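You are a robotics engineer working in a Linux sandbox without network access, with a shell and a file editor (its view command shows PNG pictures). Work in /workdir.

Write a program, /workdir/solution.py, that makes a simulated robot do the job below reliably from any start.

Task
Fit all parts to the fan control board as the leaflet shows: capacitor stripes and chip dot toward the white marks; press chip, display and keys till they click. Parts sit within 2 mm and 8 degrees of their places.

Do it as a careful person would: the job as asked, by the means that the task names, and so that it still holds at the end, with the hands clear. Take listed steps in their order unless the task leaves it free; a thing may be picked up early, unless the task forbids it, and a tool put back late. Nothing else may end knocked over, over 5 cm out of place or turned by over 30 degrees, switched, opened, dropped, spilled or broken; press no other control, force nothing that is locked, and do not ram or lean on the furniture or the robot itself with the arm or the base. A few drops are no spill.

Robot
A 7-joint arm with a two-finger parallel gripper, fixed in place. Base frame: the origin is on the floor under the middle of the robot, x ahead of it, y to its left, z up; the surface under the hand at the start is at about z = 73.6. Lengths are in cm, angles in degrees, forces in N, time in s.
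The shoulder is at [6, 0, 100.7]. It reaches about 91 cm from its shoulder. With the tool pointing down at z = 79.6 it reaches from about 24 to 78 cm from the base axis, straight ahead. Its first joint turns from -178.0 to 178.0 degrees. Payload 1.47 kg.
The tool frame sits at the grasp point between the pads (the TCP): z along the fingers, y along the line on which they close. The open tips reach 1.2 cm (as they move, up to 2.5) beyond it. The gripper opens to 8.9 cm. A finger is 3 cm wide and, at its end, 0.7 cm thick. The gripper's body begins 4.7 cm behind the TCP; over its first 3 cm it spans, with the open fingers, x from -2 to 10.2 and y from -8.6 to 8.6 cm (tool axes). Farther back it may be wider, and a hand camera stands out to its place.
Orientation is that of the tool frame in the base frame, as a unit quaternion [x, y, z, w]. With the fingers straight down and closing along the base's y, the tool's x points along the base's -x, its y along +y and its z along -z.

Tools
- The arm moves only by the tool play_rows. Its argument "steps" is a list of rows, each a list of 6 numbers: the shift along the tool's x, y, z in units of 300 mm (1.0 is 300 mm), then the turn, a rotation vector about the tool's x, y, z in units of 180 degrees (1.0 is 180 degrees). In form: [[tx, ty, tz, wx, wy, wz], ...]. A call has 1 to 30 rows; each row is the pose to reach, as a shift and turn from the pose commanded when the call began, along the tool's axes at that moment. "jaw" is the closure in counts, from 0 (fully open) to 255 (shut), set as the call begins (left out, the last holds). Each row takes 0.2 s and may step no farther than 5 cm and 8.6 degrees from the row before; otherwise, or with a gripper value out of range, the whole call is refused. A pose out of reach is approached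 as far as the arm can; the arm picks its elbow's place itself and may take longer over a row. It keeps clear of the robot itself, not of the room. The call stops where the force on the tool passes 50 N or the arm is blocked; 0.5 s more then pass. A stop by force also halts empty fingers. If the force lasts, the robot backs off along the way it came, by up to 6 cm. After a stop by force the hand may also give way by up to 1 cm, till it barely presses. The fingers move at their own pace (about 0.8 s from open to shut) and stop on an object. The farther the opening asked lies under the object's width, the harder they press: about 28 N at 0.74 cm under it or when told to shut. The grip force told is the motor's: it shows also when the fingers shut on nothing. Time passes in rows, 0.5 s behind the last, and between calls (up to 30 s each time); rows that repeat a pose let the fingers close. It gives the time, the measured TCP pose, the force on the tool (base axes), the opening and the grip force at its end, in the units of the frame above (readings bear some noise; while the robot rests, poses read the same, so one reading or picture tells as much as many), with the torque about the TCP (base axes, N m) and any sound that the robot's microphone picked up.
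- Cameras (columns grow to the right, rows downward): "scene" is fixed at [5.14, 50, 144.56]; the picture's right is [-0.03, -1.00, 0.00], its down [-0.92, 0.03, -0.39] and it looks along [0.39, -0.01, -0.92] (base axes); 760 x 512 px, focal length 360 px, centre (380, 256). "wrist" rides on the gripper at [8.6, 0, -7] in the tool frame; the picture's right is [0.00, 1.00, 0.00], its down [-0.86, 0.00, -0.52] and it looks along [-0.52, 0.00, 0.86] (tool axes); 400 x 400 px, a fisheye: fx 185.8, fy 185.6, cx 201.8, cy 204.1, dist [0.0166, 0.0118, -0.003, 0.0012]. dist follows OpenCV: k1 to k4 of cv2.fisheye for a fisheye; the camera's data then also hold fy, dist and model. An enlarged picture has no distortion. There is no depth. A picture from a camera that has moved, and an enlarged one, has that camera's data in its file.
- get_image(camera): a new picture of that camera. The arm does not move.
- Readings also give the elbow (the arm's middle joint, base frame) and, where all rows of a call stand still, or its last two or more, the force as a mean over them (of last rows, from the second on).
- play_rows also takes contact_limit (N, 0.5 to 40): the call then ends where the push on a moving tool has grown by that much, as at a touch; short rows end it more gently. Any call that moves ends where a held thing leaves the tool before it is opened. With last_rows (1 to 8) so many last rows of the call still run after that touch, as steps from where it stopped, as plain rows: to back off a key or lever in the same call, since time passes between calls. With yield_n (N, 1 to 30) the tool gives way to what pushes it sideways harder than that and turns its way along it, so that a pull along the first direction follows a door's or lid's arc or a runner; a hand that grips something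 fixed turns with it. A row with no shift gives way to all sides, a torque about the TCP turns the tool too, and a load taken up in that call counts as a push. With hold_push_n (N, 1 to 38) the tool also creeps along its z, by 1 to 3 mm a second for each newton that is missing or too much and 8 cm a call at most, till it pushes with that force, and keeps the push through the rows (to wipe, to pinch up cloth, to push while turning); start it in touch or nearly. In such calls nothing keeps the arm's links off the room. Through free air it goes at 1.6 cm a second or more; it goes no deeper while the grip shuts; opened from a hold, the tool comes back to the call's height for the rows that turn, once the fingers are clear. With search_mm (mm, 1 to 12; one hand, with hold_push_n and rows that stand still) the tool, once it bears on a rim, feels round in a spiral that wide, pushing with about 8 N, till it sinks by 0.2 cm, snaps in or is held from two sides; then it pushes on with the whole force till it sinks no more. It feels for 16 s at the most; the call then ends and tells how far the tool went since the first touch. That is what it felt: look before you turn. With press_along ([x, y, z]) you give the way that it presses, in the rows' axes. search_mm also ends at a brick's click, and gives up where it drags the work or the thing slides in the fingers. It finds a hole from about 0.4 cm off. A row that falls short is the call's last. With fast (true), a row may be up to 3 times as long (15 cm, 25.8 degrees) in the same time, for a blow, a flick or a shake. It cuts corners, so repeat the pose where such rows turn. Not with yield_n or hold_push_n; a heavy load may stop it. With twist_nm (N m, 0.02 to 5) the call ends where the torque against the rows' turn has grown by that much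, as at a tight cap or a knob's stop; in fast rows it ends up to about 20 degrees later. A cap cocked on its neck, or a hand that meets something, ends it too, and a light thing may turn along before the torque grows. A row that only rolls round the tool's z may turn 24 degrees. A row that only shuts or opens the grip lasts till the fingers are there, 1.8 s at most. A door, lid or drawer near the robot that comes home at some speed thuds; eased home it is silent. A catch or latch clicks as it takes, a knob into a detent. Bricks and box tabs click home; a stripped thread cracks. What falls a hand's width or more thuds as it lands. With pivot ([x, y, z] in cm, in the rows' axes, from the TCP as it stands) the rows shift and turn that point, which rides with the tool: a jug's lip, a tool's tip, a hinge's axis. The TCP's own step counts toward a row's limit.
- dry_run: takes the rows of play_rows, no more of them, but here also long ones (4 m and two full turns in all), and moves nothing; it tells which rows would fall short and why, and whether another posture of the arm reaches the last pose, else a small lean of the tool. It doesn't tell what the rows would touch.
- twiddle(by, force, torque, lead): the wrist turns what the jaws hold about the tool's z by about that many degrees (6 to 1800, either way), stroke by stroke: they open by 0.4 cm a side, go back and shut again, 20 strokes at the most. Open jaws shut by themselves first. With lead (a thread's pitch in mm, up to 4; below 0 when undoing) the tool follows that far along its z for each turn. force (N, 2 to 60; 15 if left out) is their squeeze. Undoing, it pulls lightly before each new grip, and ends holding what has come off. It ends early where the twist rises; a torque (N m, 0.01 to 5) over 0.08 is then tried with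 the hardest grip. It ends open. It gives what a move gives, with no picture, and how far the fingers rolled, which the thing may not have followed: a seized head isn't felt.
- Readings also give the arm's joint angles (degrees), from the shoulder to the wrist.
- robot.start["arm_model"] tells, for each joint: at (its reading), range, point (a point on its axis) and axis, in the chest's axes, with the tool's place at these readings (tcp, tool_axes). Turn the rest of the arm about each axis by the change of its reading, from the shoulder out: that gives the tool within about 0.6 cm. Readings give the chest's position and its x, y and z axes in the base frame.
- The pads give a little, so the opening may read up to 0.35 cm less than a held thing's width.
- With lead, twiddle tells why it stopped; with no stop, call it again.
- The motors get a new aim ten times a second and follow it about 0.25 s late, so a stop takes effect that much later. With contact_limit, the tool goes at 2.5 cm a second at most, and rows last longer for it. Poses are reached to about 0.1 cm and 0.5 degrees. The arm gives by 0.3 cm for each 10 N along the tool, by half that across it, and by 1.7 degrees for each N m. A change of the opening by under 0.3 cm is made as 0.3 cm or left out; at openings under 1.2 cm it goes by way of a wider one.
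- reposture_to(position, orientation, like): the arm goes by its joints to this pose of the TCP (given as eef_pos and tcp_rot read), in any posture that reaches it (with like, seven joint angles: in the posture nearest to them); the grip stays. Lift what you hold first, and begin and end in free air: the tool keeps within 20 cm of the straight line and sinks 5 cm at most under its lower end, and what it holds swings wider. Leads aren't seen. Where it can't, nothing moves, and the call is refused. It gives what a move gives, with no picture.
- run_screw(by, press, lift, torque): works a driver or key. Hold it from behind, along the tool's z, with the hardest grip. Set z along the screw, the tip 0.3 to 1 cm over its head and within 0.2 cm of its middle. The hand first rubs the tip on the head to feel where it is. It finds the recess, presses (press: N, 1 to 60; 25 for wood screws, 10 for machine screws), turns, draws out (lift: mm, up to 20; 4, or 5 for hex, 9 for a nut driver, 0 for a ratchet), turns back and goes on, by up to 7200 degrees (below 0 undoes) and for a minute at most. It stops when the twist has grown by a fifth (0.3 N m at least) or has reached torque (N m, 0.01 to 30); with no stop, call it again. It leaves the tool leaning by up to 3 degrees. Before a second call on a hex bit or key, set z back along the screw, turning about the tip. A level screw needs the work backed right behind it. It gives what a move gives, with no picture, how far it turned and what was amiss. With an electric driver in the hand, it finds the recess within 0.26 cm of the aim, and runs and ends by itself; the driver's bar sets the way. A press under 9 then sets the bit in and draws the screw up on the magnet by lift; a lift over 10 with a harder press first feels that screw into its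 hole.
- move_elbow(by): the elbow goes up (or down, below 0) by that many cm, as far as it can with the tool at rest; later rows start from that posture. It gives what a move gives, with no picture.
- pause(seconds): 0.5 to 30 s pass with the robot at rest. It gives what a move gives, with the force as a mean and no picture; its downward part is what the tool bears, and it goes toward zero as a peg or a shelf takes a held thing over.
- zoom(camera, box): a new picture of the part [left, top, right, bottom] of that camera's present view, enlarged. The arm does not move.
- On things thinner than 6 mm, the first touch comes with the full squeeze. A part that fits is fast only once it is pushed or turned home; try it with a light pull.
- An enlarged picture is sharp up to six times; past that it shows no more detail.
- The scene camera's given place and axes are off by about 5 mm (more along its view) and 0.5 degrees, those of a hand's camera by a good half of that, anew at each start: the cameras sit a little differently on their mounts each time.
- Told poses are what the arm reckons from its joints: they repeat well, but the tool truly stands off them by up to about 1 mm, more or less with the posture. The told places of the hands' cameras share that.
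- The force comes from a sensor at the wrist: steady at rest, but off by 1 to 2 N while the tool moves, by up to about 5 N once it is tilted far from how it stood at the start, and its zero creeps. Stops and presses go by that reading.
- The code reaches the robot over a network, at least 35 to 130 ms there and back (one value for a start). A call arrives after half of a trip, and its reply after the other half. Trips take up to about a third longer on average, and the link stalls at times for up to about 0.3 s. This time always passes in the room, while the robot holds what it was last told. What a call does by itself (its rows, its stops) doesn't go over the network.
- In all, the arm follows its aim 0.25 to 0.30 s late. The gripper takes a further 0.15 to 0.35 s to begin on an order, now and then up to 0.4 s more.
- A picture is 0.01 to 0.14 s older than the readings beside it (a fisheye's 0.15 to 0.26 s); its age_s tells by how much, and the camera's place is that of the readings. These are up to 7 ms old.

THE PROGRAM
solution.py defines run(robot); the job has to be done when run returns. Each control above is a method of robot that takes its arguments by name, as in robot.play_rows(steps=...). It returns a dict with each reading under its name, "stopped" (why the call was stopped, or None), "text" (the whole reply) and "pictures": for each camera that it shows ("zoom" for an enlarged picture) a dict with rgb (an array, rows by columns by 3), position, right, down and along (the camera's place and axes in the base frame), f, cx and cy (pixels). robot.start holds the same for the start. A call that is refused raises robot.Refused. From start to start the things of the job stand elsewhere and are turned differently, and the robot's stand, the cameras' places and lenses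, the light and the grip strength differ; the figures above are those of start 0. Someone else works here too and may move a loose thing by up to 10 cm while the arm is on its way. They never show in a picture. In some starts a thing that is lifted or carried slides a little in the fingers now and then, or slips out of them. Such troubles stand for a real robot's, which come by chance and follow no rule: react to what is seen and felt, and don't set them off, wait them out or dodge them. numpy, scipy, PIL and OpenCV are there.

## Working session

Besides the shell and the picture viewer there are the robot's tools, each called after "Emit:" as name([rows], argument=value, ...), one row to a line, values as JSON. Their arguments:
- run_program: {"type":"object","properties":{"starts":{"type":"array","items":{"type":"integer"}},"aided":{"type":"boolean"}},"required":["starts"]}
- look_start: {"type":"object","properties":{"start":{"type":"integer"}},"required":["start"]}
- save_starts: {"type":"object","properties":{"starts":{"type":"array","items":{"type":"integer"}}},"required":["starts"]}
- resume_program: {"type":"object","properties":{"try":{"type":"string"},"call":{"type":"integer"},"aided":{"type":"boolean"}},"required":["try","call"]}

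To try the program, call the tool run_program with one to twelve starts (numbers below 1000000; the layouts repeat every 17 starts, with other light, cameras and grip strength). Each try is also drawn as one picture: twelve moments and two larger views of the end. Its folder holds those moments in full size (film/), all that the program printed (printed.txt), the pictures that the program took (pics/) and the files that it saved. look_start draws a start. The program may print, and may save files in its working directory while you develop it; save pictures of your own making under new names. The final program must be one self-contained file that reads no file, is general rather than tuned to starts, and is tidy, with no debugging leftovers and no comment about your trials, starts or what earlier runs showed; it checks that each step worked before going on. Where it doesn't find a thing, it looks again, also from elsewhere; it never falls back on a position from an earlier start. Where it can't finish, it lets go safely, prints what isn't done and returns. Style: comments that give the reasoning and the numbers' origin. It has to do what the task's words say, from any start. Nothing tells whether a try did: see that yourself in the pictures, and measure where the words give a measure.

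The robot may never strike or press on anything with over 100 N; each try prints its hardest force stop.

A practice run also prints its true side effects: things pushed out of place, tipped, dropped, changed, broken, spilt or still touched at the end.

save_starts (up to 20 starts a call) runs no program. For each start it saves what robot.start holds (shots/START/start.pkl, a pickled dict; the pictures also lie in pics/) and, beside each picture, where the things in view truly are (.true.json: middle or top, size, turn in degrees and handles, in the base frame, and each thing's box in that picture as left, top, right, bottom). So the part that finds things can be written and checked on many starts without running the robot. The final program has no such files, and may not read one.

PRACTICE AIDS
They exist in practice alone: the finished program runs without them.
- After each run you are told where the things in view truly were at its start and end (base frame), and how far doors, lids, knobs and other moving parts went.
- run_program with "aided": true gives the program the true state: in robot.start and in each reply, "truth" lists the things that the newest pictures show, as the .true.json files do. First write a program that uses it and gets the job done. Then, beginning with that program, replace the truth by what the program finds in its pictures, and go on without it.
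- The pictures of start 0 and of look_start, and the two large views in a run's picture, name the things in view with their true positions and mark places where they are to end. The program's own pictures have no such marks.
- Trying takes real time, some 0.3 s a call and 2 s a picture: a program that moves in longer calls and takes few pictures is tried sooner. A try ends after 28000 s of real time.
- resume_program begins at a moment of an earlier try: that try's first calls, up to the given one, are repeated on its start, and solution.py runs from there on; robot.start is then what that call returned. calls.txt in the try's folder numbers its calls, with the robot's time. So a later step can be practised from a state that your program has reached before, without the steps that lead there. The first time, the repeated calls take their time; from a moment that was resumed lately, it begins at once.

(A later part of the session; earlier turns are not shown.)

```bash
cd /workdir && cat src/90_fitter.py; cat dev/hook.py; cat build.py
```

```text
# ---------------------------------------------------------------------------
# Fitting. The board slides at 3 N, so a part is never rubbed over it to find its holes:
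# it is borne down lightly, and lifted again if it does not sink.
# ---------------------------------------------------------------------------

def aims(shape):
    """Small shifts and turns with which to try a part in its seat, likeliest first.

    A hole takes a pin from 0.1 cm off. Only a round part's roll can be several degrees out.
    """
    shifts = [0 * UP, *0.14 * ring(np.arange(0, 360, 60)), *0.26 * ring(np.arange(30, 360, 60))]
    rolls = (0, 10, -10, 20, -20) if shape.round and shape.pins else (0,)
    pairs = sorted(product(shifts, rolls), key=lambda aim: np.hypot(norm(aim[0]), aim[1] / 150))
    return [pose(shift) @ spin(roll) for shift, roll in pairs[:13]]


class Fitter(Handler):
    """Seats are poses in the board's frame, so they follow the board when it is found anew."""

    def best_seat(self, place):
        """Of the poses in which the held part fits its place, the easiest for the arm."""
        seats = [pose(place) @ spin(roll) for roll in range(0, 360, self.shape.period or 30)]
        bodies = self.world.bodies()
        efforts = [effort(self.over(seat, 0.15), self.grip.width, bodies, 0) for seat in seats]
        if np.isinf(min(efforts)):
            raise Trouble("held like this, it cannot reach its seat")
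        return seats[np.argmin(efforts)]

    def over(self, seat, height):
        """The tool's pose that holds the part at a height over a seat."""
        return raised(self.world.board @ seat @ self.grip.tool, height)

    def offset(self, seat, X):
        return apply(inv(self.world.board @ seat), X[:3, 3])

    def approach(self, place):
        """Brings the held part close over its place, wherever the board now stands; gives the seat."""
        for last in (False, True):
            seat = self.best_seat(place)
            self.lookout.go(self.over(seat, HOVER))
            self.look_at_load()
            if self.lookout.track_board(place, [(self.load_pose, self.shape.hull)]) or last:
                break
            self.lookout.locate_board()
        self.lower(self.over(seat, 1.6))
        self.look_at_load()
        self.best_seat(place)  # it may have slid on the way
        self.arm.zero = self.arm.force
        self.lower(self.over(seat, 0.9))
        return seat

    def tap(self, seat, height):
        """Bears the held part lightly down toward a height over a seat; gives the height reached."""
        self.arm.move(self.over(seat, height + 0.7), pace=0.4)
        self.arm.move(self.over(seat, height), pace=0.15)
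        log('   tap', self.offset(seat, self.load_pose), self.arm.force - self.arm.zero)
        return self.offset(seat, self.load_pose)[2]

    def enter(self, seat):
        """Feels the held part into its holes; tells whether it sank."""
        arm, shape = self.arm, self.shape

        def sunk():
            return rim - self.offset(seat, self.load_pose)[2]

        # A first touch beside the holes tells how high the part stands when it is not in.
        across = unit(arm.tool[:3, 1] * [1, 1, 0]) @ self.world.board[:3, :3]
        rim = self.tap(pose(0.33 * across) @ seat, 0.1 if shape.pins else 0.03)
        if shape.pins and rim < 0.2:
            arm.ease(0.7)
            rim = self.tap(pose(-0.33 * across) @ seat, 0.1)
            if rim < 0.2:
                raise Trouble("its pins are not underneath")
        rim = max(rim, 0.3)
        # Pins go in by 0.5 cm, and what has to click goes 0.25 cm before that.
        enough = 0.26 if shape.pins else 0.15
        for aim in aims(shape):
            arm.ease(0.4)
            if arm.bearing < -1.5:  # the holes hold it fast, and the board would come along
                arm.shift(-0.4 * UP)
                return True
            self.tap(seat @ aim, rim - 0.42)
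            # A relay's pins are tight from the start. Others are only helped once they are part
            # way in: pushed while on the surface, a part turns between the pads.
            if sunk() < enough and (shape is RELAY or sunk() > 0.42 * enough):
                arm.push(26 if arm.tool[2, 2] < -0.93 and not shape.round else 12,
                         lambda: sunk() > enough + 0.03 or arm.clicked)
                log('   pushed', self.offset(seat, self.load_pose), arm.force - arm.zero)
                self.look_at_load(forced=True)
                if angle_between(self.load_pose[:3, 2], UP) > 6:
                    break
            if sunk() >= enough or arm.clicked:
                arm.ease()
                log('   eased', self.offset(seat, self.load_pose), arm.force - arm.zero)
                return True
        arm.ease(0.4)
        return False

    def insert(self, place):
        """Leaves the held part standing in its holes; gives its seat."""
        self.arm.clicked = False
        for _ in range(2):
            seat = self.approach(place)
            if self.enter(seat):
                self.let_go()
                return seat
            self.arm.shift(HOVER * UP)
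        raise Trouble("it does not go into its holes")

    def pressing_tool(self, top):
        """A free tool pose with the shut finger tips on a point; upright if the arm allows."""
        bodies = self.world.bodies()
        for lean in (0, 12, -12, 25, -25):
            tools = [pose(top, leaning(azimuth_of(top) + yaw) @ turns(0, lean))
                     @ pose([0, -0.6 * np.sign(lean), -tip_reach(0)]) for yaw in range(0, 360, 30)]
            efforts = [effort(T, -2 * PLAY, bodies) - min(finger_gap(bodies, T, 0), 0.6) for T in tools]
            if min(efforts) < np.inf:
                return tools[np.argmin(efforts)]
        raise Trouble("the fingers cannot get at its top")

    def check_seat(self, shape, seat):
        """The camera has to show the part standing in its seat."""
        X, others = self.world.board @ seat, self.world.bodies()
        views = [self.eyes.look(apply(X, shape.middle), shape.radius + 1)]
        Y = refine(shape, X, views, [0.1, 0.1, 0.3, 3, 3, 3], others=others, reach=0.15)
        log('   seat', self.offset(seat, Y), shape.misfit(X, Y), rate(shape, Y, views, others), truth(shape, Y, X))
        dump_world(self.world, f'e{views[0].n:03d}', shape=shape.name, seat=seat)
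        if rate(shape, Y, views, others) < SEATED or shape.misfit(X, Y) > 8:
            raise Trouble("it does not stand in its seat")

    def press(self, shape, seat):
        """Presses a part home with the shut fingers, and checks the height of its top."""
        arm, world = self.arm, self.world
        tool = inv(world.board) @ self.pressing_tool(apply(world.board @ seat, UP * shape.height))
        self.lookout.go(raised(world.board @ tool, HOVER))
        self.lookout.track_board(seat[:3, 3], [(world.board @ seat, shape.hull)])
        self.check_seat(shape, seat)
        tool = world.board @ tool

        def proud():
            return arm.tool[2, 3] - tool[2, 3]

        arm.set_width(0)
        self.lower(raised(tool, 1.6))
        self.lower(raised(tool, 0.6))
        arm.zero = arm.force
        arm.touch(-0.8 * UP)
        log('   top', arm.tool[:3, 3] - tool[:3, 3])
        # Push fits take up to 35 N; the robot stops by itself at 50.
        arm.push(40, lambda: proud() < -0.3 or (
            arm.clicked and arm.bearing > 8 if shape in CLICKING else proud() < 0.08 and arm.bearing > 22))
        height = proud()
        log('   pressed', arm.tool[:3, 3] - tool[:3, 3], arm.force - arm.zero, arm.clicked)
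        arm.ease(0.1)
        arm.shift(HOVER * UP)
        if abs(height) > (0.1 if shape in CLICKING and not arm.clicked else 0.2):
            raise Trouble(f"after pressing, its top is {height:+.2f} cm off")

    def stands_in(self, thing, place):
        """The seat in which a part that was taken for loose already stands, if any."""
        shape = thing.shape
        for roll in range(0, 360, shape.period or 360):
            seat = pose(place) @ spin(roll)
            fits = shape.misfit(self.world.board @ seat, thing.pose) < 10 or not thing.roll_known
            if fits and np.abs(self.offset(seat, thing.pose)).max() < 0.25:
                return seat
        return None

    def advance(self, shape, place, elsewhere):
        """Takes a part of this shape one move nearer to its place, or home.

        elsewhere: it is only moved to an open spot, where it can be seen and gripped anew.
        """
        world, thing = self.world, self.lookout.find(shape)
        # Whatever happens from here on, the part has to be looked for anew.
        world.things.remove(thing)
        self.lookout.expect_at(thing.centre)
        if shape is DISPLAY:
            # It reads the same either way up, and is taken to lie upright for the worker.
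            thing.pose = same_way(thing.pose, world.board if world.on_board(thing) else world.table)
        seat = self.stands_in(thing, place)
        if seat is None:
            planner = Planner(world, thing, place, self.picks)
            grip, rest = planner.haul() if elsewhere else planner.plan()
            self.grasp(thing, grip)
            stuck = planner.pad is not None and not self.draw_out()
            if stuck:
                grip, rest, turn = planner.lever()
                self.grasp(thing, grip, squeeze=grip.width)
                self.pry(turn)
            self.lift(forced=stuck)
            if rest is not None:
                self.set_down(rest)
                return
            seat = self.insert(place)
        self.press(shape, seat)
        world.fitted[place], world.patches, self.picks = (shape, seat), [], []

    def recover(self):
        """Gets the hand clear and empty. After a trouble on the board, that is checked over."""
        arm, world = self.arm, self.world
        at_board = (np.abs(apply(inv(world.board), arm.tip)) < [*BOARD.half, 10]).all()
        if arm.tip[2] < world.board[2, 3] + HOVER - 1:
            arm.shift(HOVER * UP)
        if self.holding():
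            self.put_back()
        if at_board:
            with suppress(Trouble):
                self.lookout.review()

    def prepare(self):
        for _ in range(3):
            try:
                self.lookout.find_furniture()
                self.lookout.calibrate()
                self.lookout.survey()
                return True
            except Trouble as trouble:
                print(f"Looking around: {trouble}")
        return False

    def work(self):
        """Follows the leaflet as far as it can; gives the seats that stay open."""
        if not self.prepare():
            return SEATS
        world, moves, troubles = self.world, Counter(), 0
        while world.open_seats():
            shape, place = world.open_seats()[0]
            moves[place] += 1
            if moves[place] > 18 or troubles > 6:
                break
            try:
                self.advance(shape, place, elsewhere=troubles in (2, 5))
                troubles = 0
                if not world.open_seats():
                    self.lookout.review()
            except Trouble as trouble:
                print(f"{shape.name}: {trouble}")
                troubles += 4 if isinstance(trouble, NotFound) else 1
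                self.recover()
        return world.open_seats()


def run(robot):
    arm = Arm(robot)
    left = Fitter(Lookout(arm, Eyes(arm))).work()
    print("Not fitted: " + ", ".join(shape.name for shape, _ in left) if left
          else "All parts are fitted.")
# ---- dev hook
import builtins, pickle, time, traceback, sys
np.set_printoptions(precision=2,suppress=True,linewidth=200)
_t0=time.time(); _S=dict(clock=0,n=0,calls=0,truth={},tag='')
def log(*a):
    with open('log.txt','a') as f: builtins.print(f"[{_S['calls']} {_S['clock']:.0f}s/{time.time()-_t0:.0f} v{_S['n']}]",*[round(float(x),2) if isinstance(x,(float,np.floating)) else x for x in a],file=f)
def print(*a): log('PRINT',*a); builtins.print(*a)
class Spy:
    def __init__(s,r): s._r=r; s.start=r.start; s.Refused=r.Refused
    def __getattr__(s,k):
        f=getattr(s._r,k)
        def g(**kw):
            try: r=f(**kw)
            except s.Refused as e: log('REFUSED',k,e,np.array(kw.get('like',[])),np.array(kw.get('position',[]))); raise
            _S['calls']+=1; _S['moment']=np.array(r.get('moment',_S.get('moment')))
            _S['clock']=r.get('clock',_S['clock'])
            if r.get('truth'): _S['truth']=r['truth']
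            if k=='reposture_to' and np.abs(np.array(r['joint angles'])-kw['like']).max()>12: log('POSTURE',np.array(kw['like']),r['joint angles'])
            if r.get('heard') or (r.get('stopped') and 'as much as was asked' not in r['stopped']): log('   ',k,'heard',r.get('heard'),'stopped',r.get('stopped'))
            return r
        return g
_zoom=Eyes.zoom
def _z(self,c):
    v=_zoom(self,c); p={k:x for k,x in v.lens.items() if k!='rgb'}; fr=sys._getframe(1)
    while fr.f_code.co_name in('z','look','<listcomp>','<genexpr>'): fr=fr.f_back
    p.update(png=cv2.imencode('.png',v.lens['rgb'])[1].tobytes(),T=self.arm.tool,width=self.arm.width,q=self.arm.joints,error=self.error,gains=self.gains.copy(),truth=_S['truth'],tag=_S['tag'])
    pickle.dump(p,open(f"{_S['n']:03d}_{fr.f_code.co_name}.pkl",'wb')); v.n=_S['n']; _S['v']=v; _S['n']+=1; return v
Eyes.zoom=_z
def dump_world(w,name,**more):
    pickle.dump(dict(pads=w.pads,board=w.board,leaflet=w.leaflet,table=w.table,clutter=[tuple(s) for s in w.clutter],fitted=[(s.name,X) for s,X in w.fitted.values()],things=[(t.score,t.shape.name,t.pose,t.roll_known) for t in w.things],patches=[(p.cells,p.strength) for p in w.patches],**more),open(name+'.pk','wb'))
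TN={'round buzzer':BUZZER,'terminal strip':TERMINAL,'blue relay':RELAY,'small purple capacitor':PURPLE,'tall brown capacitor':BROWN,'copper choke':CHOKE,'yellow filter capacitor':YELLOW,'grey motor capacitor':GREY,'finned board cooler':COOLER,'small transformer':TRANSFORMER,'long chip':CHIP,'two-digit display':DISPLAY,'cream key cap':WHITE_KEY,'red key cap':RED_KEY}
def truth(shape,X,F=None):
    """true centre less the centre at F (or X); tilt; yaw less F's"""
    F=X if F is None else F; m=UP*(shape.height+shape.foot)/2; T=[t for t in _S['truth'] if TN.get(t['name']) is shape]
    if not T: return 'T-'
    t=min(T,key=lambda t:norm(apply(X,m)-t['centre']))
    return f"T{t['centre']-apply(F,m)} tilt {t.get('tilt')}/{angle_between(F[:3,2],UP):.0f} yaw {wrap(t.get('yaw',0)-heading(F[:3,0])):.0f}"
def trace(cls,name,pre=None,post=None):
    f=getattr(cls,name)
    def g(*a,**k):
        if pre: pre(*a,**k)
        r=f(*a,**k)
        if post: post(r,*a,**k)
        return r
    setattr(cls,name,g)
def _fit(s,shape,place,**k):
    if _S.get('place')!=place: log('=====',shape.name,place)
    _S['place']=place; dump_world(s.world,f"w{_S['calls']:04d}",error=s.eyes.error,gains=s.eyes.gains)
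trace(Fitter,'advance',_fit)
_work=Fitter.work
def _w(s):
    left=_work(s); lost=[]
    while left and s.world and s.lookout.calibrated and len(lost)<2:
        print('GIVEUP',left[0][0].name); lost.append(left[0]); SEATS.remove(left[0]); s.prepare=lambda:True; s.picks=[]; left=_work(s)
    return left+lost
Fitter.work=_w
trace(Handler,'draw_out',None,lambda r,s:log('  draw',r,s.arm.bearing))
_sr=stands_right
def stands_right(shape,X,views,o):
    r=_sr(shape,X,views,o)
    if _S['rate']<.3 or not r: log('  review',shape.name,r,_S['rate'])
    return r
def _plan(r,s):
    g,X=r[:2]; t=s.thing; tool=t.pose@g.tool; dump_world(s.world,f"p{_S['calls']:04d}",thing=(t.shape.name,t.pose))
    log(f"  plan r{norm((t.centre-SHOULDER)[:2]):.0f} t{angle_between(t.pose[:3,2],UP):.0f} ->",'seat' if X is None else f"t{angle_between(X[:3,2],UP):.0f} {X[:3,3]}",f"c{g.cost:.1f} w{g.width:.1f} lean{angle_between(tool[:3,2],-UP):.0f}/{angle_between(((pose() if X is None else X)@g.tool)[:3,2],-UP):.0f} tip{apply(g.tool,UP*tip_reach(g.width)).round(1)} y{g.tool[:3,1]}")
trace(Planner,'plan',None,_plan); trace(Planner,'lever',None,_plan); trace(Planner,'haul',lambda s:log('  haul'))
def _c0(s,t): _S['X0']=t.pose
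def _c1(r,s,t): log('  confirm',t.centre-apply(_S['X0'],t.shape.middle),'rate',_S['rate'],truth(t.shape,t.pose))
trace(Handler,'confirm',_c0,_c1)
_rate=rate
def rate(*a): _S['rate']=_rate(*a); return _S['rate']
def _l0(s,*a,**k): _S['G0']=s.grip.tool
def _l1(r,s,*a,**k):
    sh=s.shape; X0=s.arm.tool@inv(_S['G0']); X=s.load_pose; A=sliding_axes(s.arm.tool)
    pickle.dump(dict(shape=sh.name,X0=X0,X=X,view=_S['n']-1,a=a,k=k),open(f"h{_S['n']-1:03d}.pk",'wb'))
    log('  load',(apply(X,sh.middle)-apply(X0,sh.middle))@A,(rotvec(X@inv(X0))@A).round(),'w',s.arm.width,s.arm.grip_force,'sup',edge_support(sh,X,[_S['v']],None),truth(sh,X))
trace(Handler,'look_at_load',_l0,_l1)
def _t0_(s,*a,**k): _S['B0']=s.world.board.copy()
def _t1(r,s,spot=(0,0,0),*a,**k): log('  board',bool(r),apply(s.world.board,spot)-apply(_S['B0'],spot),rotvec(s.world.board@inv(_S['B0']))[2])
trace(Lookout,'track_board',_t0_,_t1); trace(Lookout,'locate_board',_t0_,_t1)
def _sv(r,s,*a): log('survey',len(s.world.patches),'patches',len(s.world.things),'things'); dump_world(s.world,f"s{_S['calls']:04d}")
trace(Lookout,'survey',None,_sv)
_identify=identify
def identify(views,cells,floors,others,shapes):
    m=_identify(views,cells,floors,others,shapes)
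    pickle.dump(dict(views=[v.n for v in views],cells=cells,floors=floors,others=others.__dict__,m=(m.score,m.shape and m.shape.name,m.pose,m.way_is_clear)),open(f"i{views[0].n:03d}_{len(views)}_{len(cells)}.pk",'wb'))
    log(' id',[v.n for v in views],cells.mean(0),m.score,*((m.shape.name,m.way_is_clear,truth(m.shape,m.pose)) if m.shape else ()))
    return m
_run=run
def run(robot):
    try: _run(Spy(robot))
    except Exception: log(traceback.format_exc()); builtins.print('CRASH')
    log('end')
_adj=adjust_camera
def adjust_camera(s,b):
    e,B=_adj(s,b)
    log('camera',e[:3,3],rotvec(e),'board',B[:3,3],heading(B[:3,0]),'holes',[len(x[1]) for x in s],'miss',np.array([np.median(norm(to_pixels(v.lens,apply(inv(v.camera@e)@B,h))-p,axis=1))/v.scale(B[:3,3]) for v,p,h in s if len(p)]))
    return e,B
#!/usr/bin/env python3
"""build.py [dev files...]: concatenates src into solution.py, then any dev files."""
import glob,sys
text=''.join(open(f).read() for f in sorted(glob.glob('/workdir/src/*.py')))
for f in sys.argv[1:]: text+='\n\n'+open('/workdir/dev/'+f+'.py').read()
open('/workdir/solution.py','w').write(text)
compile(text,'solution.py','exec'); print(len(text.splitlines()),'lines')
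```

```bash
cd /workdir && python3 build.py hook && python3 -m pyflakes solution.py 2>/dev/null | head
```

```text
2766 lines
```

Emit:
run_program(starts=[34,37,39,40,41,42,44,45,46,47,49,50], aided=true)

```text
start 34: the program ran to its end; ended at 2545 s after 1809 calls; force stops 0; side effects: none; picture: runs/029_start34/film.png
truly, at the start (base frame, cm): fan control board middle [32.2, 42.2, 76.1], turned -42.0 degrees; round buzzer middle [31.3, 75.0, 74.9], turned 57.0 degrees; terminal strip middle [9.1, 63.5, 76.0], turned -47.0 degrees; blue relay middle [13.1, 67.2, 76.1], turned -47.0 degrees; blue relay middle [16.7, 63.3, 76.1], turned -47.0 degrees; blue relay middle [20.3, 59.5, 76.1], turned -47.0 degrees; small purple capacitor middle [52.7, 25.2, 76.3], turned 133.0 degrees; small purple capacitor middle [56.3, 21.4, 76.3], turned -47.0 degrees; tall brown capacitor middle [65.1, 29.3, 74.9], turned -155.0 degrees; tall brown capacitor middle [49.0, 29.1, 76.6], turned 133.0 degrees; yellow filter capacitor middle [7.1, 48.4, 74.7], turned 148.0 degrees; copper choke middle [25.2, 76.8, 74.9], turned -120.0 degrees; finned board cooler middle [25.1, 28.9, 74.9], turned 30.0 degrees; grey motor capacitor middle [35.4, 54.4, 74.8], turned 142.0 degrees; small transformer middle [7.8, 74.4, 75.8], turned -84.0 degrees; long chip middle [16.4, 55.7, 75.6], turned -47.0 degrees
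truly, at the end (base frame, cm): fan control board middle [32.2, 42.2, 76.1], turned -42.0 degrees; round buzzer middle [28.9, 40.3, 77.7], turned 137.0 degrees; terminal strip middle [26.9, 51.8, 77.8], turned 138.0 degrees; blue relay middle [29.7, 44.4, 77.9], turned -42.0 degrees; blue relay middle [27.1, 46.8, 77.9], turned -42.0 degrees; blue relay middle [24.5, 49.1, 77.9], turned -42.0 degrees; small purple capacitor middle [39.8, 35.4, 78.1], turned -42.0 degrees; small purple capacitor middle [37.5, 37.4, 78.1], turned -43.0 degrees; tall brown capacitor middle [32.3, 41.9, 78.4], turned -41.0 degrees; tall brown capacitor middle [34.9, 39.5, 78.4], turned -42.0 degrees; yellow filter capacitor middle [29.9, 49.1, 78.0], turned 138.0 degrees; copper choke middle [32.6, 46.7, 78.0], turned 137.0 degrees; finned board cooler middle [38.9, 41.0, 78.3], turned 138.0 degrees; grey motor capacitor middle [42.1, 38.0, 78.3], turned 138.0 degrees; small transformer middle [35.6, 44.0, 78.5], turned -42.0 degrees; long chip middle [25.8, 43.1, 77.9], turned -42.0 degrees
white key: it does not stand in its seat
brown capacitor: held like this, it cannot reach its seat
brown capacitor: held like this, it cannot reach its seat
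brown capacitor: held like this, it cannot reach its seat
All parts are fitted.

start 37: the program ran to its end; ended at 2823 s after 1980 calls; force stops 0; side effects: none; picture: runs/029_start37/film.png
truly, at the start (base frame, cm): fan control board middle [44.7, 44.4, 76.0], turned -56.0 degrees; round buzzer middle [12.1, 75.9, 74.7], turned 120.0 degrees; terminal strip middle [20.0, 63.8, 75.9], turned -49.0 degrees; blue relay middle [24.0, 67.4, 75.9], turned -49.0 degrees; blue relay middle [27.5, 63.4, 75.9], turned -49.0 degrees; blue relay middle [31.0, 59.4, 75.9], turned -49.0 degrees; small purple capacitor middle [62.1, 24.0, 76.1], turned 131.0 degrees; small purple capacitor middle [65.6, 20.0, 76.1], turned -49.0 degrees; tall brown capacitor middle [46.4, 23.7, 74.8], turned -137.0 degrees; tall brown capacitor middle [58.6, 28.0, 76.4], turned 131.0 degrees; yellow filter capacitor middle [35.2, 74.0, 74.5], turned 93.0 degrees; copper choke middle [42.8, 76.5, 74.7], turned -121.0 degrees; finned board cooler middle [41.9, 24.3, 74.8], turned 98.0 degrees; grey motor capacitor middle [65.2, 11.8, 74.7], turned 74.0 degrees; small transformer middle [20.7, 47.2, 75.6], turned -54.0 degrees; long chip middle [27.0, 55.8, 75.4], turned -49.0 degrees
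truly, at the end (base frame, cm): fan control board middle [44.8, 44.4, 76.0], turned -56.0 degrees; round buzzer middle [41.1, 43.4, 77.5], turned -55.0 degrees; terminal strip middle [42.0, 55.0, 77.7], turned 124.0 degrees; blue relay middle [42.9, 47.2, 77.7], turned -56.0 degrees; blue relay middle [40.9, 50.1, 77.7], turned -56.0 degrees; blue relay middle [39.0, 53.0, 77.7], turned -56.0 degrees; small purple capacitor middle [50.5, 36.0, 77.9], turned -55.0 degrees; small purple capacitor middle [48.8, 38.6, 77.9], turned -54.0 degrees; tall brown capacitor middle [44.8, 44.1, 78.2], turned -56.0 degrees; tall brown capacitor middle [46.7, 41.2, 78.2], turned -56.0 degrees; yellow filter capacitor middle [3.8, 65.2, 74.5], turned 174.0 degrees; copper choke middle [46.2, 48.7, 77.9], turned -57.0 degrees; finned board cooler middle [51.0, 41.7, 78.2], turned -55.0 degrees; grey motor capacitor middle [53.5, 38.0, 78.1], turned -55.0 degrees; small transformer middle [48.5, 45.4, 78.3], turned -56.0 degrees; long chip middle [38.8, 46.9, 77.7], turned -56.0 degrees
chip: it is not where it was seen
chip: it is not where it was seen
chip: it is not where it was seen
white key: it is not where it was seen
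GIVEUP yellow capacitor
Not fitted: yellow capacitor

start 39: the program ran to its end; ended at 2209 s after 1628 calls; force stops 0; side effects: none; picture: runs/029_start39/film.png
truly, at the start (base frame, cm): fan control board middle [35.6, 41.3, 75.3], turned -48.0 degrees; round buzzer middle [18.2, 67.1, 75.1], turned -166.0 degrees; terminal strip middle [9.7, 59.6, 75.2], turned -42.0 degrees; blue relay middle [13.3, 63.7, 75.2], turned -42.0 degrees; blue relay middle [17.2, 60.2, 75.2], turned -42.0 degrees; blue relay middle [21.2, 56.7, 75.2], turned -42.0 degrees; small purple capacitor middle [56.5, 25.4, 75.4], turned 138.0 degrees; small purple capacitor middle [60.5, 21.9, 75.4], turned -42.0 degrees; tall brown capacitor middle [31.9, 26.0, 74.1], turned -82.0 degrees; tall brown capacitor middle [52.5, 29.0, 75.7], turned 138.0 degrees; yellow filter capacitor middle [6.6, 73.9, 73.8], turned -104.0 degrees; copper choke middle [8.6, 44.8, 74.0], turned 39.0 degrees; finned board cooler middle [69.7, 21.4, 74.1], turned -31.0 degrees; grey motor capacitor middle [50.5, 0.4, 74.0], turned 74.0 degrees; small transformer middle [-1.9, 61.6, 74.9], turned 76.0 degrees; long chip middle [17.6, 52.6, 74.7], turned -42.0 degrees
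truly, at the end (base frame, cm): fan control board middle [35.6, 41.3, 75.3], turned -48.0 degrees; round buzzer middle [32.1, 39.8, 76.8], turned -48.0 degrees; terminal strip middle [31.4, 51.4, 77.0], turned 132.0 degrees; blue relay middle [33.4, 43.7, 77.1], turned -48.0 degrees; blue relay middle [31.0, 46.4, 77.0], turned -48.0 degrees; blue relay middle [28.7, 49.0, 77.0], turned -48.0 degrees; small purple capacitor middle [40.3, 36.0, 77.2], turned -48.0 degrees; small purple capacitor middle [42.4, 33.7, 77.2], turned -46.0 degrees; tall brown capacitor middle [35.6, 41.0, 77.5], turned -48.0 degrees; tall brown capacitor middle [38.0, 38.3, 77.5], turned -49.0 degrees; yellow filter capacitor middle [34.1, 48.4, 77.2], turned -48.0 degrees; copper choke middle [36.5, 45.7, 77.2], turned 130.0 degrees; finned board cooler middle [42.2, 39.4, 77.5], turned 132.0 degrees; grey motor capacitor middle [45.1, 36.1, 77.4], turned 132.0 degrees; small transformer middle [39.1, 42.7, 77.6], turned -48.0 degrees; long chip middle [29.3, 42.9, 77.0], turned -48.0 degrees
relay: it is not where it was seen
relay: it is not where it was seen
relay: it is not where it was seen
yellow capacitor: stopped on the way (the held thing left the tool; the commanded pose is now the measured one)
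All parts are fitted.

start 40: the program ran to its end; ended at 2110 s after 1451 calls; force stops 1, the hardest at 50 N; side effects: none; picture: runs/029_start40/film.png
truly, at the start (base frame, cm): fan control board middle [44.7, -0.6, 76.0], turned -97.0 degrees; round buzzer middle [33.3, 16.8, 74.7], turned -148.0 degrees; terminal strip middle [43.9, 30.0, 75.9], turned -94.0 degrees; blue relay middle [49.2, 29.6, 75.9], turned -94.0 degrees; blue relay middle [48.9, 24.3, 75.9], turned -94.0 degrees; blue relay middle [48.5, 19.0, 75.9], turned -94.0 degrees; small purple capacitor middle [45.1, -27.9, 76.1], turned 86.0 degrees; small purple capacitor middle [44.7, -33.2, 76.1], turned -94.0 degrees; tall brown capacitor middle [54.4, -36.7, 74.8], turned -98.0 degrees; tall brown capacitor middle [45.5, -22.7, 76.4], turned 86.0 degrees; yellow filter capacitor middle [56.3, 12.1, 74.5], turned -72.0 degrees; copper choke middle [30.1, 28.7, 74.7], turned 106.0 degrees; finned board cooler middle [65.4, -33.2, 74.8], turned 149.0 degrees; grey motor capacitor middle [32.5, -1.6, 74.7], turned -61.0 degrees; small transformer middle [27.7, 20.1, 75.6], turned 69.0 degrees; long chip middle [43.1, 19.4, 75.4], turned -94.0 degrees
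truly, at the end (base frame, cm): fan control board middle [44.7, -0.5, 76.0], turned -97.0 degrees; round buzzer middle [41.2, 1.1, 77.5], turned 85.0 degrees; terminal strip middle [49.5, 9.3, 77.7], turned 83.0 degrees; blue relay middle [45.1, 2.8, 77.7], turned -97.0 degrees; blue relay middle [45.5, 6.3, 77.7], turned -97.0 degrees; blue relay middle [46.0, 9.8, 77.7], turned -97.0 degrees; small purple capacitor middle [43.8, -7.5, 77.9], turned -96.0 degrees; small purple capacitor middle [43.4, -10.6, 77.9], turned -97.0 degrees; tall brown capacitor middle [44.4, -0.8, 78.2], turned -96.0 degrees; tall brown capacitor middle [44.0, -4.2, 78.2], turned -97.0 degrees; yellow filter capacitor middle [49.0, 5.4, 77.9], turned -97.0 degrees; copper choke middle [48.6, 1.7, 77.9], turned 83.0 degrees; finned board cooler middle [47.5, -6.7, 78.2], turned 83.0 degrees; grey motor capacitor middle [47.0, -11.1, 78.1], turned 83.0 degrees; small transformer middle [48.1, -2.2, 78.3], turned -97.0 degrees; long chip middle [41.8, 5.3, 77.7], turned -97.0 degrees
display: no grip suits the display
chip: no grip suits the chip
chip: it is not where it was seen
chip: no grip suits the chip
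choke: the fingers missed it
All parts are fitted.

start 41: the program ran to its end; ended at 2218 s after 1620 calls; force stops 0; side effects: none; picture: runs/029_start41/film.png
truly, at the start (base frame, cm): fan control board middle [44.5, 37.4, 76.2], turned -50.0 degrees; round buzzer middle [7.7, 52.7, 74.9], turned -126.0 degrees; terminal strip middle [19.9, 56.6, 76.1], turned -48.0 degrees; blue relay middle [24.0, 60.2, 76.1], turned -48.0 degrees; blue relay middle [27.5, 56.2, 76.1], turned -48.0 degrees; blue relay middle [31.0, 52.3, 76.1], turned -48.0 degrees; small purple capacitor middle [62.3, 17.0, 76.3], turned 132.0 degrees; small purple capacitor middle [65.8, 13.1, 76.3], turned -48.0 degrees; tall brown capacitor middle [38.5, 13.5, 75.0], turned 110.0 degrees; tall brown capacitor middle [58.8, 21.0, 76.6], turned 132.0 degrees; yellow filter capacitor middle [12.9, 59.6, 74.7], turned 111.0 degrees; copper choke middle [38.7, 67.5, 74.9], turned -142.0 degrees; finned board cooler middle [71.4, 23.0, 75.0], turned 130.0 degrees; grey motor capacitor middle [83.6, 27.9, 74.9], turned -107.0 degrees; small transformer middle [14.6, 44.5, 75.8], turned -22.0 degrees; long chip middle [27.0, 48.7, 75.6], turned -48.0 degrees
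truly, at the end (base frame, cm): fan control board middle [44.5, 37.4, 76.2], turned -50.0 degrees; round buzzer middle [40.9, 36.0, 77.7], turned -50.0 degrees; terminal strip middle [40.7, 47.6, 77.9], turned -50.0 degrees; blue relay middle [42.3, 39.9, 77.9], turned -51.0 degrees; blue relay middle [40.1, 42.6, 77.9], turned -50.0 degrees; blue relay middle [37.9, 45.3, 77.9], turned -50.0 degrees; small purple capacitor middle [51.0, 29.5, 78.1], turned -50.0 degrees; small purple capacitor middle [49.0, 31.9, 78.1], turned -50.0 degrees; tall brown capacitor middle [44.5, 37.0, 78.4], turned -50.0 degrees; tall brown capacitor middle [46.7, 34.3, 78.4], turned -52.0 degrees; yellow filter capacitor middle [43.2, 44.6, 78.1], turned 130.0 degrees; copper choke middle [45.5, 41.8, 78.1], turned 129.0 degrees; finned board cooler middle [51.0, 35.2, 78.4], turned -51.0 degrees; grey motor capacitor middle [53.8, 31.8, 78.3], turned -50.0 degrees; small transformer middle [48.1, 38.7, 78.5], turned -50.0 degrees; long chip middle [38.3, 39.2, 77.9], turned -50.0 degrees
choke: it does not go into its holes
yellow capacitor: the fingers missed it
All parts are fitted.

start 42: the program ran to its end; ended at 3326 s after 2443 calls; force stops 0; side effects: none; picture: runs/029_start42/film.png
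truly, at the start (base frame, cm): fan control board middle [41.0, 47.7, 76.2], turned -40.0 degrees; round buzzer middle [4.2, 65.2, 75.0], turned 154.0 degrees; terminal strip middle [15.2, 65.9, 76.1], turned -40.0 degrees; blue relay middle [18.6, 70.0, 76.1], turned -40.0 degrees; blue relay middle [22.7, 66.6, 76.1], turned -40.0 degrees; blue relay middle [26.8, 63.2, 76.1], turned -40.0 degrees; small purple capacitor middle [62.8, 32.9, 76.4], turned 140.0 degrees; small purple capacitor middle [66.9, 29.5, 76.4], turned -40.0 degrees; tall brown capacitor middle [31.3, 26.7, 75.0], turned 180.0 degrees; tall brown capacitor middle [58.8, 36.3, 76.7], turned 140.0 degrees; yellow filter capacitor middle [24.3, 52.2, 74.8], turned 170.0 degrees; copper choke middle [14.2, 74.1, 75.0], turned -122.0 degrees; finned board cooler middle [45.7, 24.0, 75.0], turned -31.0 degrees; grey motor capacitor middle [42.3, 65.5, 74.9], turned -41.0 degrees; small transformer middle [27.1, 79.9, 75.9], turned -68.0 degrees; long chip middle [23.3, 59.1, 75.7], turned -40.0 degrees
truly, at the end (base frame, cm): fan control board middle [41.0, 47.7, 76.2], turned -40.0 degrees; round buzzer middle [37.8, 45.7, 77.8], turned -38.0 degrees; terminal strip middle [35.4, 57.1, 77.9], turned 139.0 degrees; blue relay middle [38.5, 49.8, 77.9], turned -40.0 degrees; blue relay middle [35.8, 52.1, 77.9], turned -40.0 degrees; blue relay middle [33.1, 54.3, 77.9], turned -40.0 degrees; small purple capacitor middle [46.5, 43.1, 78.2], turned -39.0 degrees; small purple capacitor middle [48.9, 41.2, 78.2], turned -40.0 degrees; tall brown capacitor middle [41.1, 47.3, 78.5], turned -38.0 degrees; tall brown capacitor middle [43.8, 45.1, 78.5], turned -40.0 degrees; yellow filter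 capacitor middle [22.3, 42.3, 74.8], turned 158.0 degrees; copper choke middle [41.3, 52.2, 78.1], turned -40.0 degrees; finned board cooler middle [47.8, 46.8, 78.4], turned -39.0 degrees; grey motor capacitor middle [21.6, 43.0, 76.0], turned -111.0 degrees; small transformer middle [44.4, 49.6, 78.6], turned -40.0 degrees; long chip middle [34.6, 48.4, 78.0], turned -40.0 degrees
yellow capacitor: stopped on the way (the held thing left the tool; the commanded pose is now the measured one)
yellow capacitor: stopped on the way (the held thing left the tool; the commanded pose is now the measured one)
GIVEUP yellow capacitor
grey capacitor: no grip suits the grey capacitor
grey capacitor: the fingers missed it
grey capacitor: it is nowhere in sight
grey capacitor: no grip suits the grey capacitor
GIVEUP grey capacitor
Not fitted: yellow capacitor, grey capacitor

start 44: the program ran to its end; ended at 4591 s after 3716 calls; force stops 0; side effects: cb key on the floor; picture: runs/029_start44/film.png
truly, at the start (base frame, cm): fan control board middle [37.2, 45.8, 76.4], turned -46.0 degrees; round buzzer middle [1.5, 71.4, 75.1], turned -166.0 degrees; terminal strip middle [12.2, 65.9, 76.3], turned -45.0 degrees; blue relay middle [16.0, 69.7, 76.3], turned -45.0 degrees; blue relay middle [19.7, 65.9, 76.3], turned -45.0 degrees; blue relay middle [23.4, 62.1, 76.3], turned -45.0 degrees; small purple capacitor middle [55.2, 30.0, 76.5], turned -79.0 degrees; small purple capacitor middle [60.3, 24.8, 76.5], turned -45.0 degrees; tall brown capacitor middle [38.9, 26.2, 75.2], turned -96.0 degrees; tall brown capacitor middle [52.8, 32.4, 76.8], turned 135.0 degrees; yellow filter capacitor middle [24.4, 81.3, 74.9], turned 50.0 degrees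; copper choke middle [14.6, 76.8, 75.1], turned -174.0 degrees; finned board cooler middle [63.1, 11.9, 75.2], turned 121.0 degrees; grey motor capacitor middle [44.4, 13.6, 75.1], turned -149.0 degrees; small transformer middle [8.4, 52.5, 76.0], turned -125.0 degrees; long chip middle [19.6, 58.3, 75.8], turned -45.0 degrees
truly, at the end (base frame, cm): fan control board middle [37.1, 45.8, 76.4], turned -46.0 degrees; round buzzer middle [33.7, 44.2, 77.9], turned 135.0 degrees; terminal strip middle [32.5, 55.7, 78.1], turned -46.0 degrees; blue relay middle [34.8, 48.1, 78.1], turned -47.0 degrees; blue relay middle [32.4, 50.7, 78.1], turned -46.0 degrees; blue relay middle [29.9, 53.2, 78.1], turned -46.0 degrees; small purple capacitor middle [42.1, 40.7, 78.3], turned -43.0 degrees; small purple capacitor middle [44.3, 38.5, 78.3], turned -46.0 degrees; tall brown capacitor middle [37.2, 45.5, 78.6], turned -46.0 degrees; tall brown capacitor middle [39.7, 42.9, 78.6], turned -46.0 degrees; yellow filter capacitor middle [35.3, 52.8, 78.3], turned 134.0 degrees; copper choke middle [37.9, 50.2, 78.3], turned -45.0 degrees; finned board cooler middle [43.8, 44.2, 78.6], turned -46.0 degrees; grey motor capacitor middle [44.4, 13.6, 75.1], turned -149.0 degrees; small transformer middle [40.6, 47.4, 78.7], turned -46.0 degrees; long chip middle [30.8, 47.1, 78.1], turned -46.0 degrees
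white key: stopped on the way (the held thing left the tool; the commanded pose is now the measured one)
white key: no grip suits the white key
white key: it is nowhere in sight
white key: it is nowhere in sight
GIVEUP white key
purple capacitor: it is not where it was seen
brown capacitor: it is not where it was seen
choke: held like this, it cannot reach its seat
yellow capacitor: stopped on the way (the held thing left the tool; the commanded pose is now the measured one)
yellow capacitor: it slipped out of the fingers
grey capacitor: it is not where it was seen
grey capacitor: stopped on the way down (stopped in row 1: the force on the tool changed by as much as was asked; the commanded pose now lies on the row's line, as far along as the tool got)
grey capacitor: no grip suits the grey capacitor
grey capacitor: no grip suits the grey capacitor
grey capacitor: stopped on the way down (stopped in row 3: the force on the tool changed by as much as was asked; the commanded pose now lies on the row's line, as far along as the tool got)
grey capacitor: no grip suits the grey capacitor
grey capacitor: it is nowhere in sight
GIVEUP grey capacitor
Not fitted: white key, grey capacitor

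start 45: the program ran to its end; ended at 1994 s after 1463 calls; force stops 21, the hardest at 83 N; side effects: none; picture: runs/029_start45/film.png
truly, at the start (base frame, cm): fan control board middle [39.4, 49.1, 75.3], turned -45.0 degrees; round buzzer middle [23.6, 76.8, 75.1], turned -135.0 degrees; terminal strip middle [15.3, 69.5, 75.2], turned -45.0 degrees; blue relay middle [19.1, 73.3, 75.2], turned -45.0 degrees; blue relay middle [22.8, 69.5, 75.2], turned -45.0 degrees; blue relay middle [26.6, 65.8, 75.2], turned -45.0 degrees; small purple capacitor middle [59.8, 32.4, 75.5], turned 135.0 degrees; small purple capacitor middle [63.6, 28.7, 75.5], turned -45.0 degrees; tall brown capacitor middle [54.7, 41.2, 74.1], turned 40.0 degrees; tall brown capacitor middle [56.1, 36.2, 75.8], turned 135.0 degrees; yellow filter capacitor middle [6.2, 78.4, 73.9], turned 106.0 degrees; copper choke middle [34.4, 66.0, 74.1], turned 83.0 degrees; finned board cooler middle [37.7, 26.3, 74.1], turned -58.0 degrees; grey motor capacitor middle [44.0, 32.6, 74.0], turned -46.0 degrees; small transformer middle [2.2, 72.2, 75.0], turned 17.0 degrees; long chip middle [22.8, 62.0, 74.8], turned -45.0 degrees
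truly, at the end (base frame, cm): fan control board middle [38.2, 44.7, 75.3], turned -25.0 degrees; round buzzer middle [19.1, 41.1, 75.1], turned 119.0 degrees; terminal strip middle [30.4, 52.3, 77.0], turned 155.0 degrees; blue relay middle [16.8, 46.3, 75.2], turned -152.0 degrees; blue relay middle [12.2, 43.8, 75.2], turned -151.0 degrees; blue relay middle [7.5, 41.3, 75.2], turned -152.0 degrees; small purple capacitor middle [59.9, 32.3, 75.5], turned 135.0 degrees; small purple capacitor middle [63.7, 28.6, 75.5], turned -45.0 degrees; tall brown capacitor middle [54.7, 41.1, 74.1], turned 40.0 degrees; tall brown capacitor middle [56.2, 36.1, 75.8], turned 135.0 degrees; yellow filter capacitor middle [6.2, 78.4, 73.9], turned 106.0 degrees; copper choke middle [42.4, 63.2, 74.1], turned 81.0 degrees; finned board cooler middle [37.7, 26.3, 74.1], turned -58.0 degrees; grey motor capacitor middle [44.0, 32.6, 74.0], turned -46.0 degrees; small transformer middle [2.2, 72.2, 75.0], turned 17.0 degrees; long chip middle [31.8, 43.7, 77.1], turned -25.0 degrees
62 N (the readings are from after the stop); the commanded pose is now the measured one)
GIVEUP buzzer
relay: stopped on the way (the force on the tool passed its limit at 65 N (the readings are from after the stop); the commanded pose is now the measured one)
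relay: stopped on the way (the force on the tool passed its limit at 51 N (the readings are from after the stop); the commanded pose is now the measured one)
relay: stopped on the way (the force on the tool passed its limit at 63 N (the readings are from after the stop); the commanded pose is now the measured one)
relay: stopped on the way (the force on the tool passed its limit at 64 N (the readings are from after the stop); the commanded pose is now the measured one)
relay: stopped on the way (the force on the tool passed its limit at 57 N (the readings are from after the stop); the commanded pose is now the measured one)
relay: stopped on the way (the force on the tool passed its limit at 60 N (the readings are from after the stop); the commanded pose is now the measured one)
relay: stopped on the way (the force on the tool passed its limit at 70 N (the readings are from after the stop); the commanded pose is now the measured one)
GIVEUP relay
relay: stopped on the way (the force on the tool passed its limit at 59 N (the readings are from after the stop); the commanded pose is now the measured one)
relay: stopped on the way (the force on the tool passed its limit at 59 N (the readings are from after the stop); the commanded pose is now the measured one)
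relay: stopped on the way (the force on the tool passed its limit at 61 N (the readings are from after the stop); the commanded pose is now the measured one)
relay: stopped on the way (the force on the tool passed its limit at 60 N (the readings are from after the stop); the commanded pose is now the measured one)
relay: stopped on the way (the force on the tool passed its limit at 67 N (the readings are from after the stop); the commanded pose is now the measured one)
relay: stopped on the way (the force on the tool passed its limit at 62 N (the readings are from after the stop); the commanded pose is now the measured one)
relay: stopped on the way (the force on the tool passed its limit at 63 N (the readings are from after the stop); the commanded pose is now the measured one)
Not fitted: relay, relay, purple capacitor, purple capacitor, brown capacitor, brown capacitor, choke, yellow capacitor, grey capacitor, cooler, transformer, buzzer, relay

start 46: the program ran to its end; ended at 1953 s after 1343 calls; force stops 0; side effects: none; picture: runs/029_start46/film.png
truly, at the start (base frame, cm): fan control board middle [52.6, 8.4, 76.7], turned -96.0 degrees; round buzzer middle [56.6, 43.3, 76.5], turned 112.0 degrees; terminal strip middle [45.9, 39.7, 76.6], turned -87.0 degrees; blue relay middle [51.3, 40.0, 76.7], turned -87.0 degrees; blue relay middle [51.6, 34.7, 76.7], turned -87.0 degrees; blue relay middle [51.9, 29.4, 76.7], turned -87.0 degrees; small purple capacitor middle [54.3, -17.7, 76.9], turned 93.0 degrees; small purple capacitor middle [54.5, -23.0, 76.9], turned -87.0 degrees; tall brown capacitor middle [54.9, -30.6, 75.6], turned -28.0 degrees; tall brown capacitor middle [54.0, -12.4, 77.2], turned 93.0 degrees;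 yellow filter capacitor middle [57.3, 29.0, 77.0], turned 25.0 degrees; copper choke middle [51.6, 48.0, 75.5], turned 86.0 degrees; finned board cooler middle [70.8, -21.1, 75.5], turned -28.0 degrees; grey motor capacitor middle [45.9, -32.1, 75.4], turned 148.0 degrees; small transformer middle [64.0, 39.5, 76.4], turned -152.0 degrees; long chip middle [46.5, 29.1, 76.2], turned -87.0 degrees
truly, at the end (base frame, cm): fan control board middle [52.6, 8.4, 76.7], turned -96.0 degrees; round buzzer middle [49.1, 10.0, 78.3], turned 85.0 degrees; terminal strip middle [57.2, 18.3, 78.4], turned -96.0 degrees; blue relay middle [52.9, 11.7, 78.5], turned -96.0 degrees; blue relay middle [53.3, 15.2, 78.5], turned -96.0 degrees; blue relay middle [53.6, 18.7, 78.5], turned -96.0 degrees; small purple capacitor middle [51.5, -1.7, 78.7], turned -96.0 degrees; small purple capacitor middle [51.9, 1.3, 78.7], turned -98.0 degrees; tall brown capacitor middle [52.3, 8.1, 79.0], turned -96.0 degrees; tall brown capacitor middle [52.0, 4.7, 79.0], turned -96.0 degrees; yellow filter capacitor middle [56.8, 14.4, 78.6], turned -96.0 degrees; copper choke middle [56.4, 10.8, 78.6], turned 85.0 degrees; finned board cooler middle [55.6, 2.3, 78.9], turned 84.0 degrees; grey motor capacitor middle [55.1, -2.1, 78.9], turned -96.0 degrees; small transformer middle [56.1, 6.8, 79.1], turned -96.0 degrees; long chip middle [49.5, 14.2, 78.5], turned -96.0 degrees
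All parts are fitted.

start 47: the program ran to its end; ended at 3032 s after 2127 calls; force stops 0; side effects: none; picture: runs/029_start47/film.png
truly, at the start (base frame, cm): fan control board middle [47.1, 2.3, 75.2], turned -104.0 degrees; round buzzer middle [38.4, 42.8, 74.0], turned -99.0 degrees; terminal strip middle [42.5, 34.5, 75.1], turned -92.0 degrees; blue relay middle [47.9, 34.3, 75.1], turned -92.0 degrees; blue relay middle [47.8, 29.0, 75.1], turned -92.0 degrees; blue relay middle [47.6, 23.7, 75.1], turned -92.0 degrees; small purple capacitor middle [46.1, -21.5, 75.4], turned -58.0 degrees; small purple capacitor middle [45.9, -28.7, 75.4], turned -92.0 degrees; tall brown capacitor middle [39.0, -33.4, 74.0], turned -3.0 degrees; tall brown capacitor middle [46.2, -18.1, 75.7], turned 88.0 degrees; yellow filter capacitor middle [60.3, 34.5, 73.8], turned -74.0 degrees; copper choke middle [43.0, 42.4, 74.0], turned 86.0 degrees; finned board cooler middle [51.2, -35.8, 74.0], turned -30.0 degrees; grey motor capacitor middle [31.6, -2.9, 73.9], turned -19.0 degrees; small transformer middle [55.3, 43.1, 74.9], turned -16.0 degrees; long chip middle [42.2, 23.9, 74.7], turned -92.0 degrees
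truly, at the end (base frame, cm): fan control board middle [47.1, 2.3, 75.2], turned -104.0 degrees; round buzzer middle [43.9, 4.4, 76.8], turned -104.0 degrees; terminal strip middle [53.1, 11.5, 76.9], turned 76.0 degrees; blue relay middle [47.9, 5.5, 77.0], turned -104.0 degrees; blue relay middle [48.8, 8.9, 77.0], turned -104.0 degrees; blue relay middle [49.6, 12.3, 76.9], turned -104.0 degrees; small purple capacitor middle [45.4, -4.6, 77.2], turned -101.0 degrees; small purple capacitor middle [44.7, -7.5, 77.2], turned -101.0 degrees; tall brown capacitor middle [46.9, 2.1, 77.5], turned -104.0 degrees; tall brown capacitor middle [46.0, -1.3, 77.5], turned -104.0 degrees; yellow filter capacitor middle [46.0, 46.1, 73.8], turned 126.0 degrees; copper choke middle [51.3, 4.1, 77.1], turned 79.0 degrees; finned board cooler middle [49.2, -4.2, 77.4], turned 77.0 degrees; grey motor capacitor middle [48.2, -8.4, 77.4], turned 75.0 degrees; small transformer middle [50.3, 0.2, 77.6], turned -104.0 degrees; long chip middle [44.9, 8.4, 77.0], turned -104.0 degrees
brown capacitor: it is not where it was seen
brown capacitor: it is not where it was seen
choke: it is not where it was seen
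GIVEUP yellow capacitor
Not fitted: yellow capacitor

start 49: the program ran to its end; ended at 5083 s after 3695 calls; force stops 0; side effects: none; picture: runs/029_start49/film.png
truly, at the start (base frame, cm): fan control board middle [42.8, 44.1, 76.0], turned -41.0 degrees; round buzzer middle [32.7, 77.3, 74.8], turned 55.0 degrees; terminal strip middle [18.7, 63.0, 75.9], turned -43.0 degrees; blue relay middle [22.4, 66.9, 76.0], turned -43.0 degrees; blue relay middle [26.2, 63.3, 76.0], turned -43.0 degrees; blue relay middle [30.1, 59.7, 76.0], turned -43.0 degrees; small purple capacitor middle [64.8, 27.8, 76.2], turned 137.0 degrees; small purple capacitor middle [68.6, 24.2, 76.2], turned -43.0 degrees; tall brown capacitor middle [41.8, 28.0, 74.8], turned 61.0 degrees; tall brown capacitor middle [60.9, 31.4, 76.5], turned 137.0 degrees; yellow filter capacitor middle [8.7, 63.3, 74.6], turned 93.0 degrees; copper choke middle [29.3, 76.5, 74.8], turned 145.0 degrees; finned board cooler middle [71.7, 14.4, 74.8], turned 82.0 degrees; grey motor capacitor middle [79.1, 33.6, 74.7], turned -136.0 degrees; small transformer middle [17.4, 78.0, 75.7], turned -34.0 degrees; long chip middle [26.5, 55.8, 75.5], turned -43.0 degrees
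truly, at the end (base frame, cm): fan control board middle [42.8, 44.5, 76.0], turned -40.0 degrees; round buzzer middle [39.6, 42.5, 77.6], turned -42.0 degrees; terminal strip middle [37.3, 53.9, 77.7], turned 140.0 degrees; blue relay middle [40.3, 46.6, 77.8], turned -40.0 degrees; blue relay middle [37.7, 48.9, 77.8], turned -40.0 degrees; blue relay middle [35.0, 51.1, 77.8], turned -40.0 degrees; small purple capacitor middle [50.6, 37.9, 78.0], turned -42.0 degrees; small purple capacitor middle [48.3, 39.9, 78.0], turned -41.0 degrees; tall brown capacitor middle [42.9, 44.2, 78.3], turned -40.0 degrees; tall brown capacitor middle [45.7, 39.1, 78.0], turned 49.0 degrees; yellow filter capacitor middle [6.1, 65.7, 74.6], turned -89.0 degrees; copper choke middle [43.1, 49.0, 77.9], turned 141.0 degrees; finned board cooler middle [49.6, 43.5, 78.2], turned -40.0 degrees; grey motor capacitor middle [53.0, 40.6, 78.2], turned -40.0 degrees; small transformer middle [46.2, 46.4, 78.4], turned -40.0 degrees; long chip middle [36.4, 45.2, 77.8], turned -40.0 degrees
display: it is not where it was seen
chip: no grip suits the chip
chip: stopped on the way down (stopped in row 1: the force on the tool changed by as much as was asked; the commanded pose now lies on the row's line, as far along as the tool got)
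relay: after pressing, its top is +0.44 cm off
GIVEUP yellow capacitor
grey capacitor: it slipped out of the fingers
grey capacitor: no grip suits the grey capacitor
cooler: no grip suits the cooler
purple capacitor: stopped on the way down (stopped in row 2: the force on the tool changed by as much as was asked; the commanded pose now lies on the row's line, as far along as the tool got)
purple capacitor: it does not go into its holes
brown capacitor: it is not where it was seen
brown capacitor: it is nowhere in sight
brown capacitor: it is nowhere in sight
GIVEUP brown capacitor
Not fitted: yellow capacitor, brown capacitor

start 50: the program ran to its end; ended at 2121 s after 1517 calls; force stops 0; side effects: none; picture: runs/029_start50/film.png
truly, at the start (base frame, cm): fan control board middle [46.3, 5.6, 75.7], turned 73.0 degrees; round buzzer middle [35.5, 21.9, 74.4], turned 39.0 degrees; terminal strip middle [49.5, 37.2, 75.6], turned -97.0 degrees; blue relay middle [54.9, 36.6, 75.6], turned -97.0 degrees; blue relay middle [54.3, 31.3, 75.6], turned -97.0 degrees; blue relay middle [53.7, 26.1, 75.6], turned -97.0 degrees; small purple capacitor middle [48.2, -20.7, 75.8], turned 83.0 degrees; small purple capacitor middle [47.6, -26.0, 75.8], turned -97.0 degrees; tall brown capacitor middle [32.0, -0.1, 74.5], turned 176.0 degrees; tall brown capacitor middle [48.8, -15.5, 76.1], turned 83.0 degrees; yellow filter capacitor middle [38.3, 27.9, 74.5], turned -157.0 degrees; copper choke middle [58.4, 19.8, 74.4], turned -1.0 degrees; finned board cooler middle [63.9, -33.6, 74.5], turned -97.0 degrees; grey motor capacitor middle [43.1, -32.4, 74.4], turned -153.0 degrees; small transformer middle [48.3, 50.0, 75.3], turned 129.0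 degrees; long chip middle [48.3, 26.7, 75.1], turned -97.0 degrees
truly, at the end (base frame, cm): fan control board middle [46.3, 5.6, 75.7], turned 73.0 degrees; round buzzer middle [49.4, 3.5, 77.2], turned 75.0 degrees; terminal strip middle [39.9, -3.2, 77.4], turned 73.0 degrees; blue relay middle [45.4, 2.5, 77.4], turned 73.0 degrees; blue relay middle [44.4, -0.7, 77.6], turned 73.0 degrees; blue relay middle [43.4, -4.2, 77.4], turned 73.0 degrees; small purple capacitor middle [48.4, 12.4, 77.6], turned 73.0 degrees; small purple capacitor middle [49.3, 15.4, 77.6], turned 73.0 degrees; tall brown capacitor middle [46.6, 5.9, 77.9], turned 75.0 degrees; tall brown capacitor middle [47.6, 9.2, 77.9], turned 72.0 degrees; yellow filter capacitor middle [41.1, 0.6, 77.6], turned 73.0 degrees; copper choke middle [42.1, 4.1, 77.6], turned 70.0 degrees; finned board cooler middle [44.6, 12.2, 77.9], turned 73.0 degrees; grey motor capacitor middle [45.9, 16.5, 77.8], turned -107.0 degrees; small transformer middle [43.3, 7.9, 78.0], turned 73.0 degrees; long chip middle [48.4, 29.7, 75.5], turned -84.0 degrees
chip: it slipped out of the fingers
chip: it slipped out of the fingers
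chip: the fingers missed it
chip: no grip suits the chip
chip: no grip suits the chip
chip: no grip suits the chip
chip: no grip suits the chip
GIVEUP chip
Not fitted: chip
```

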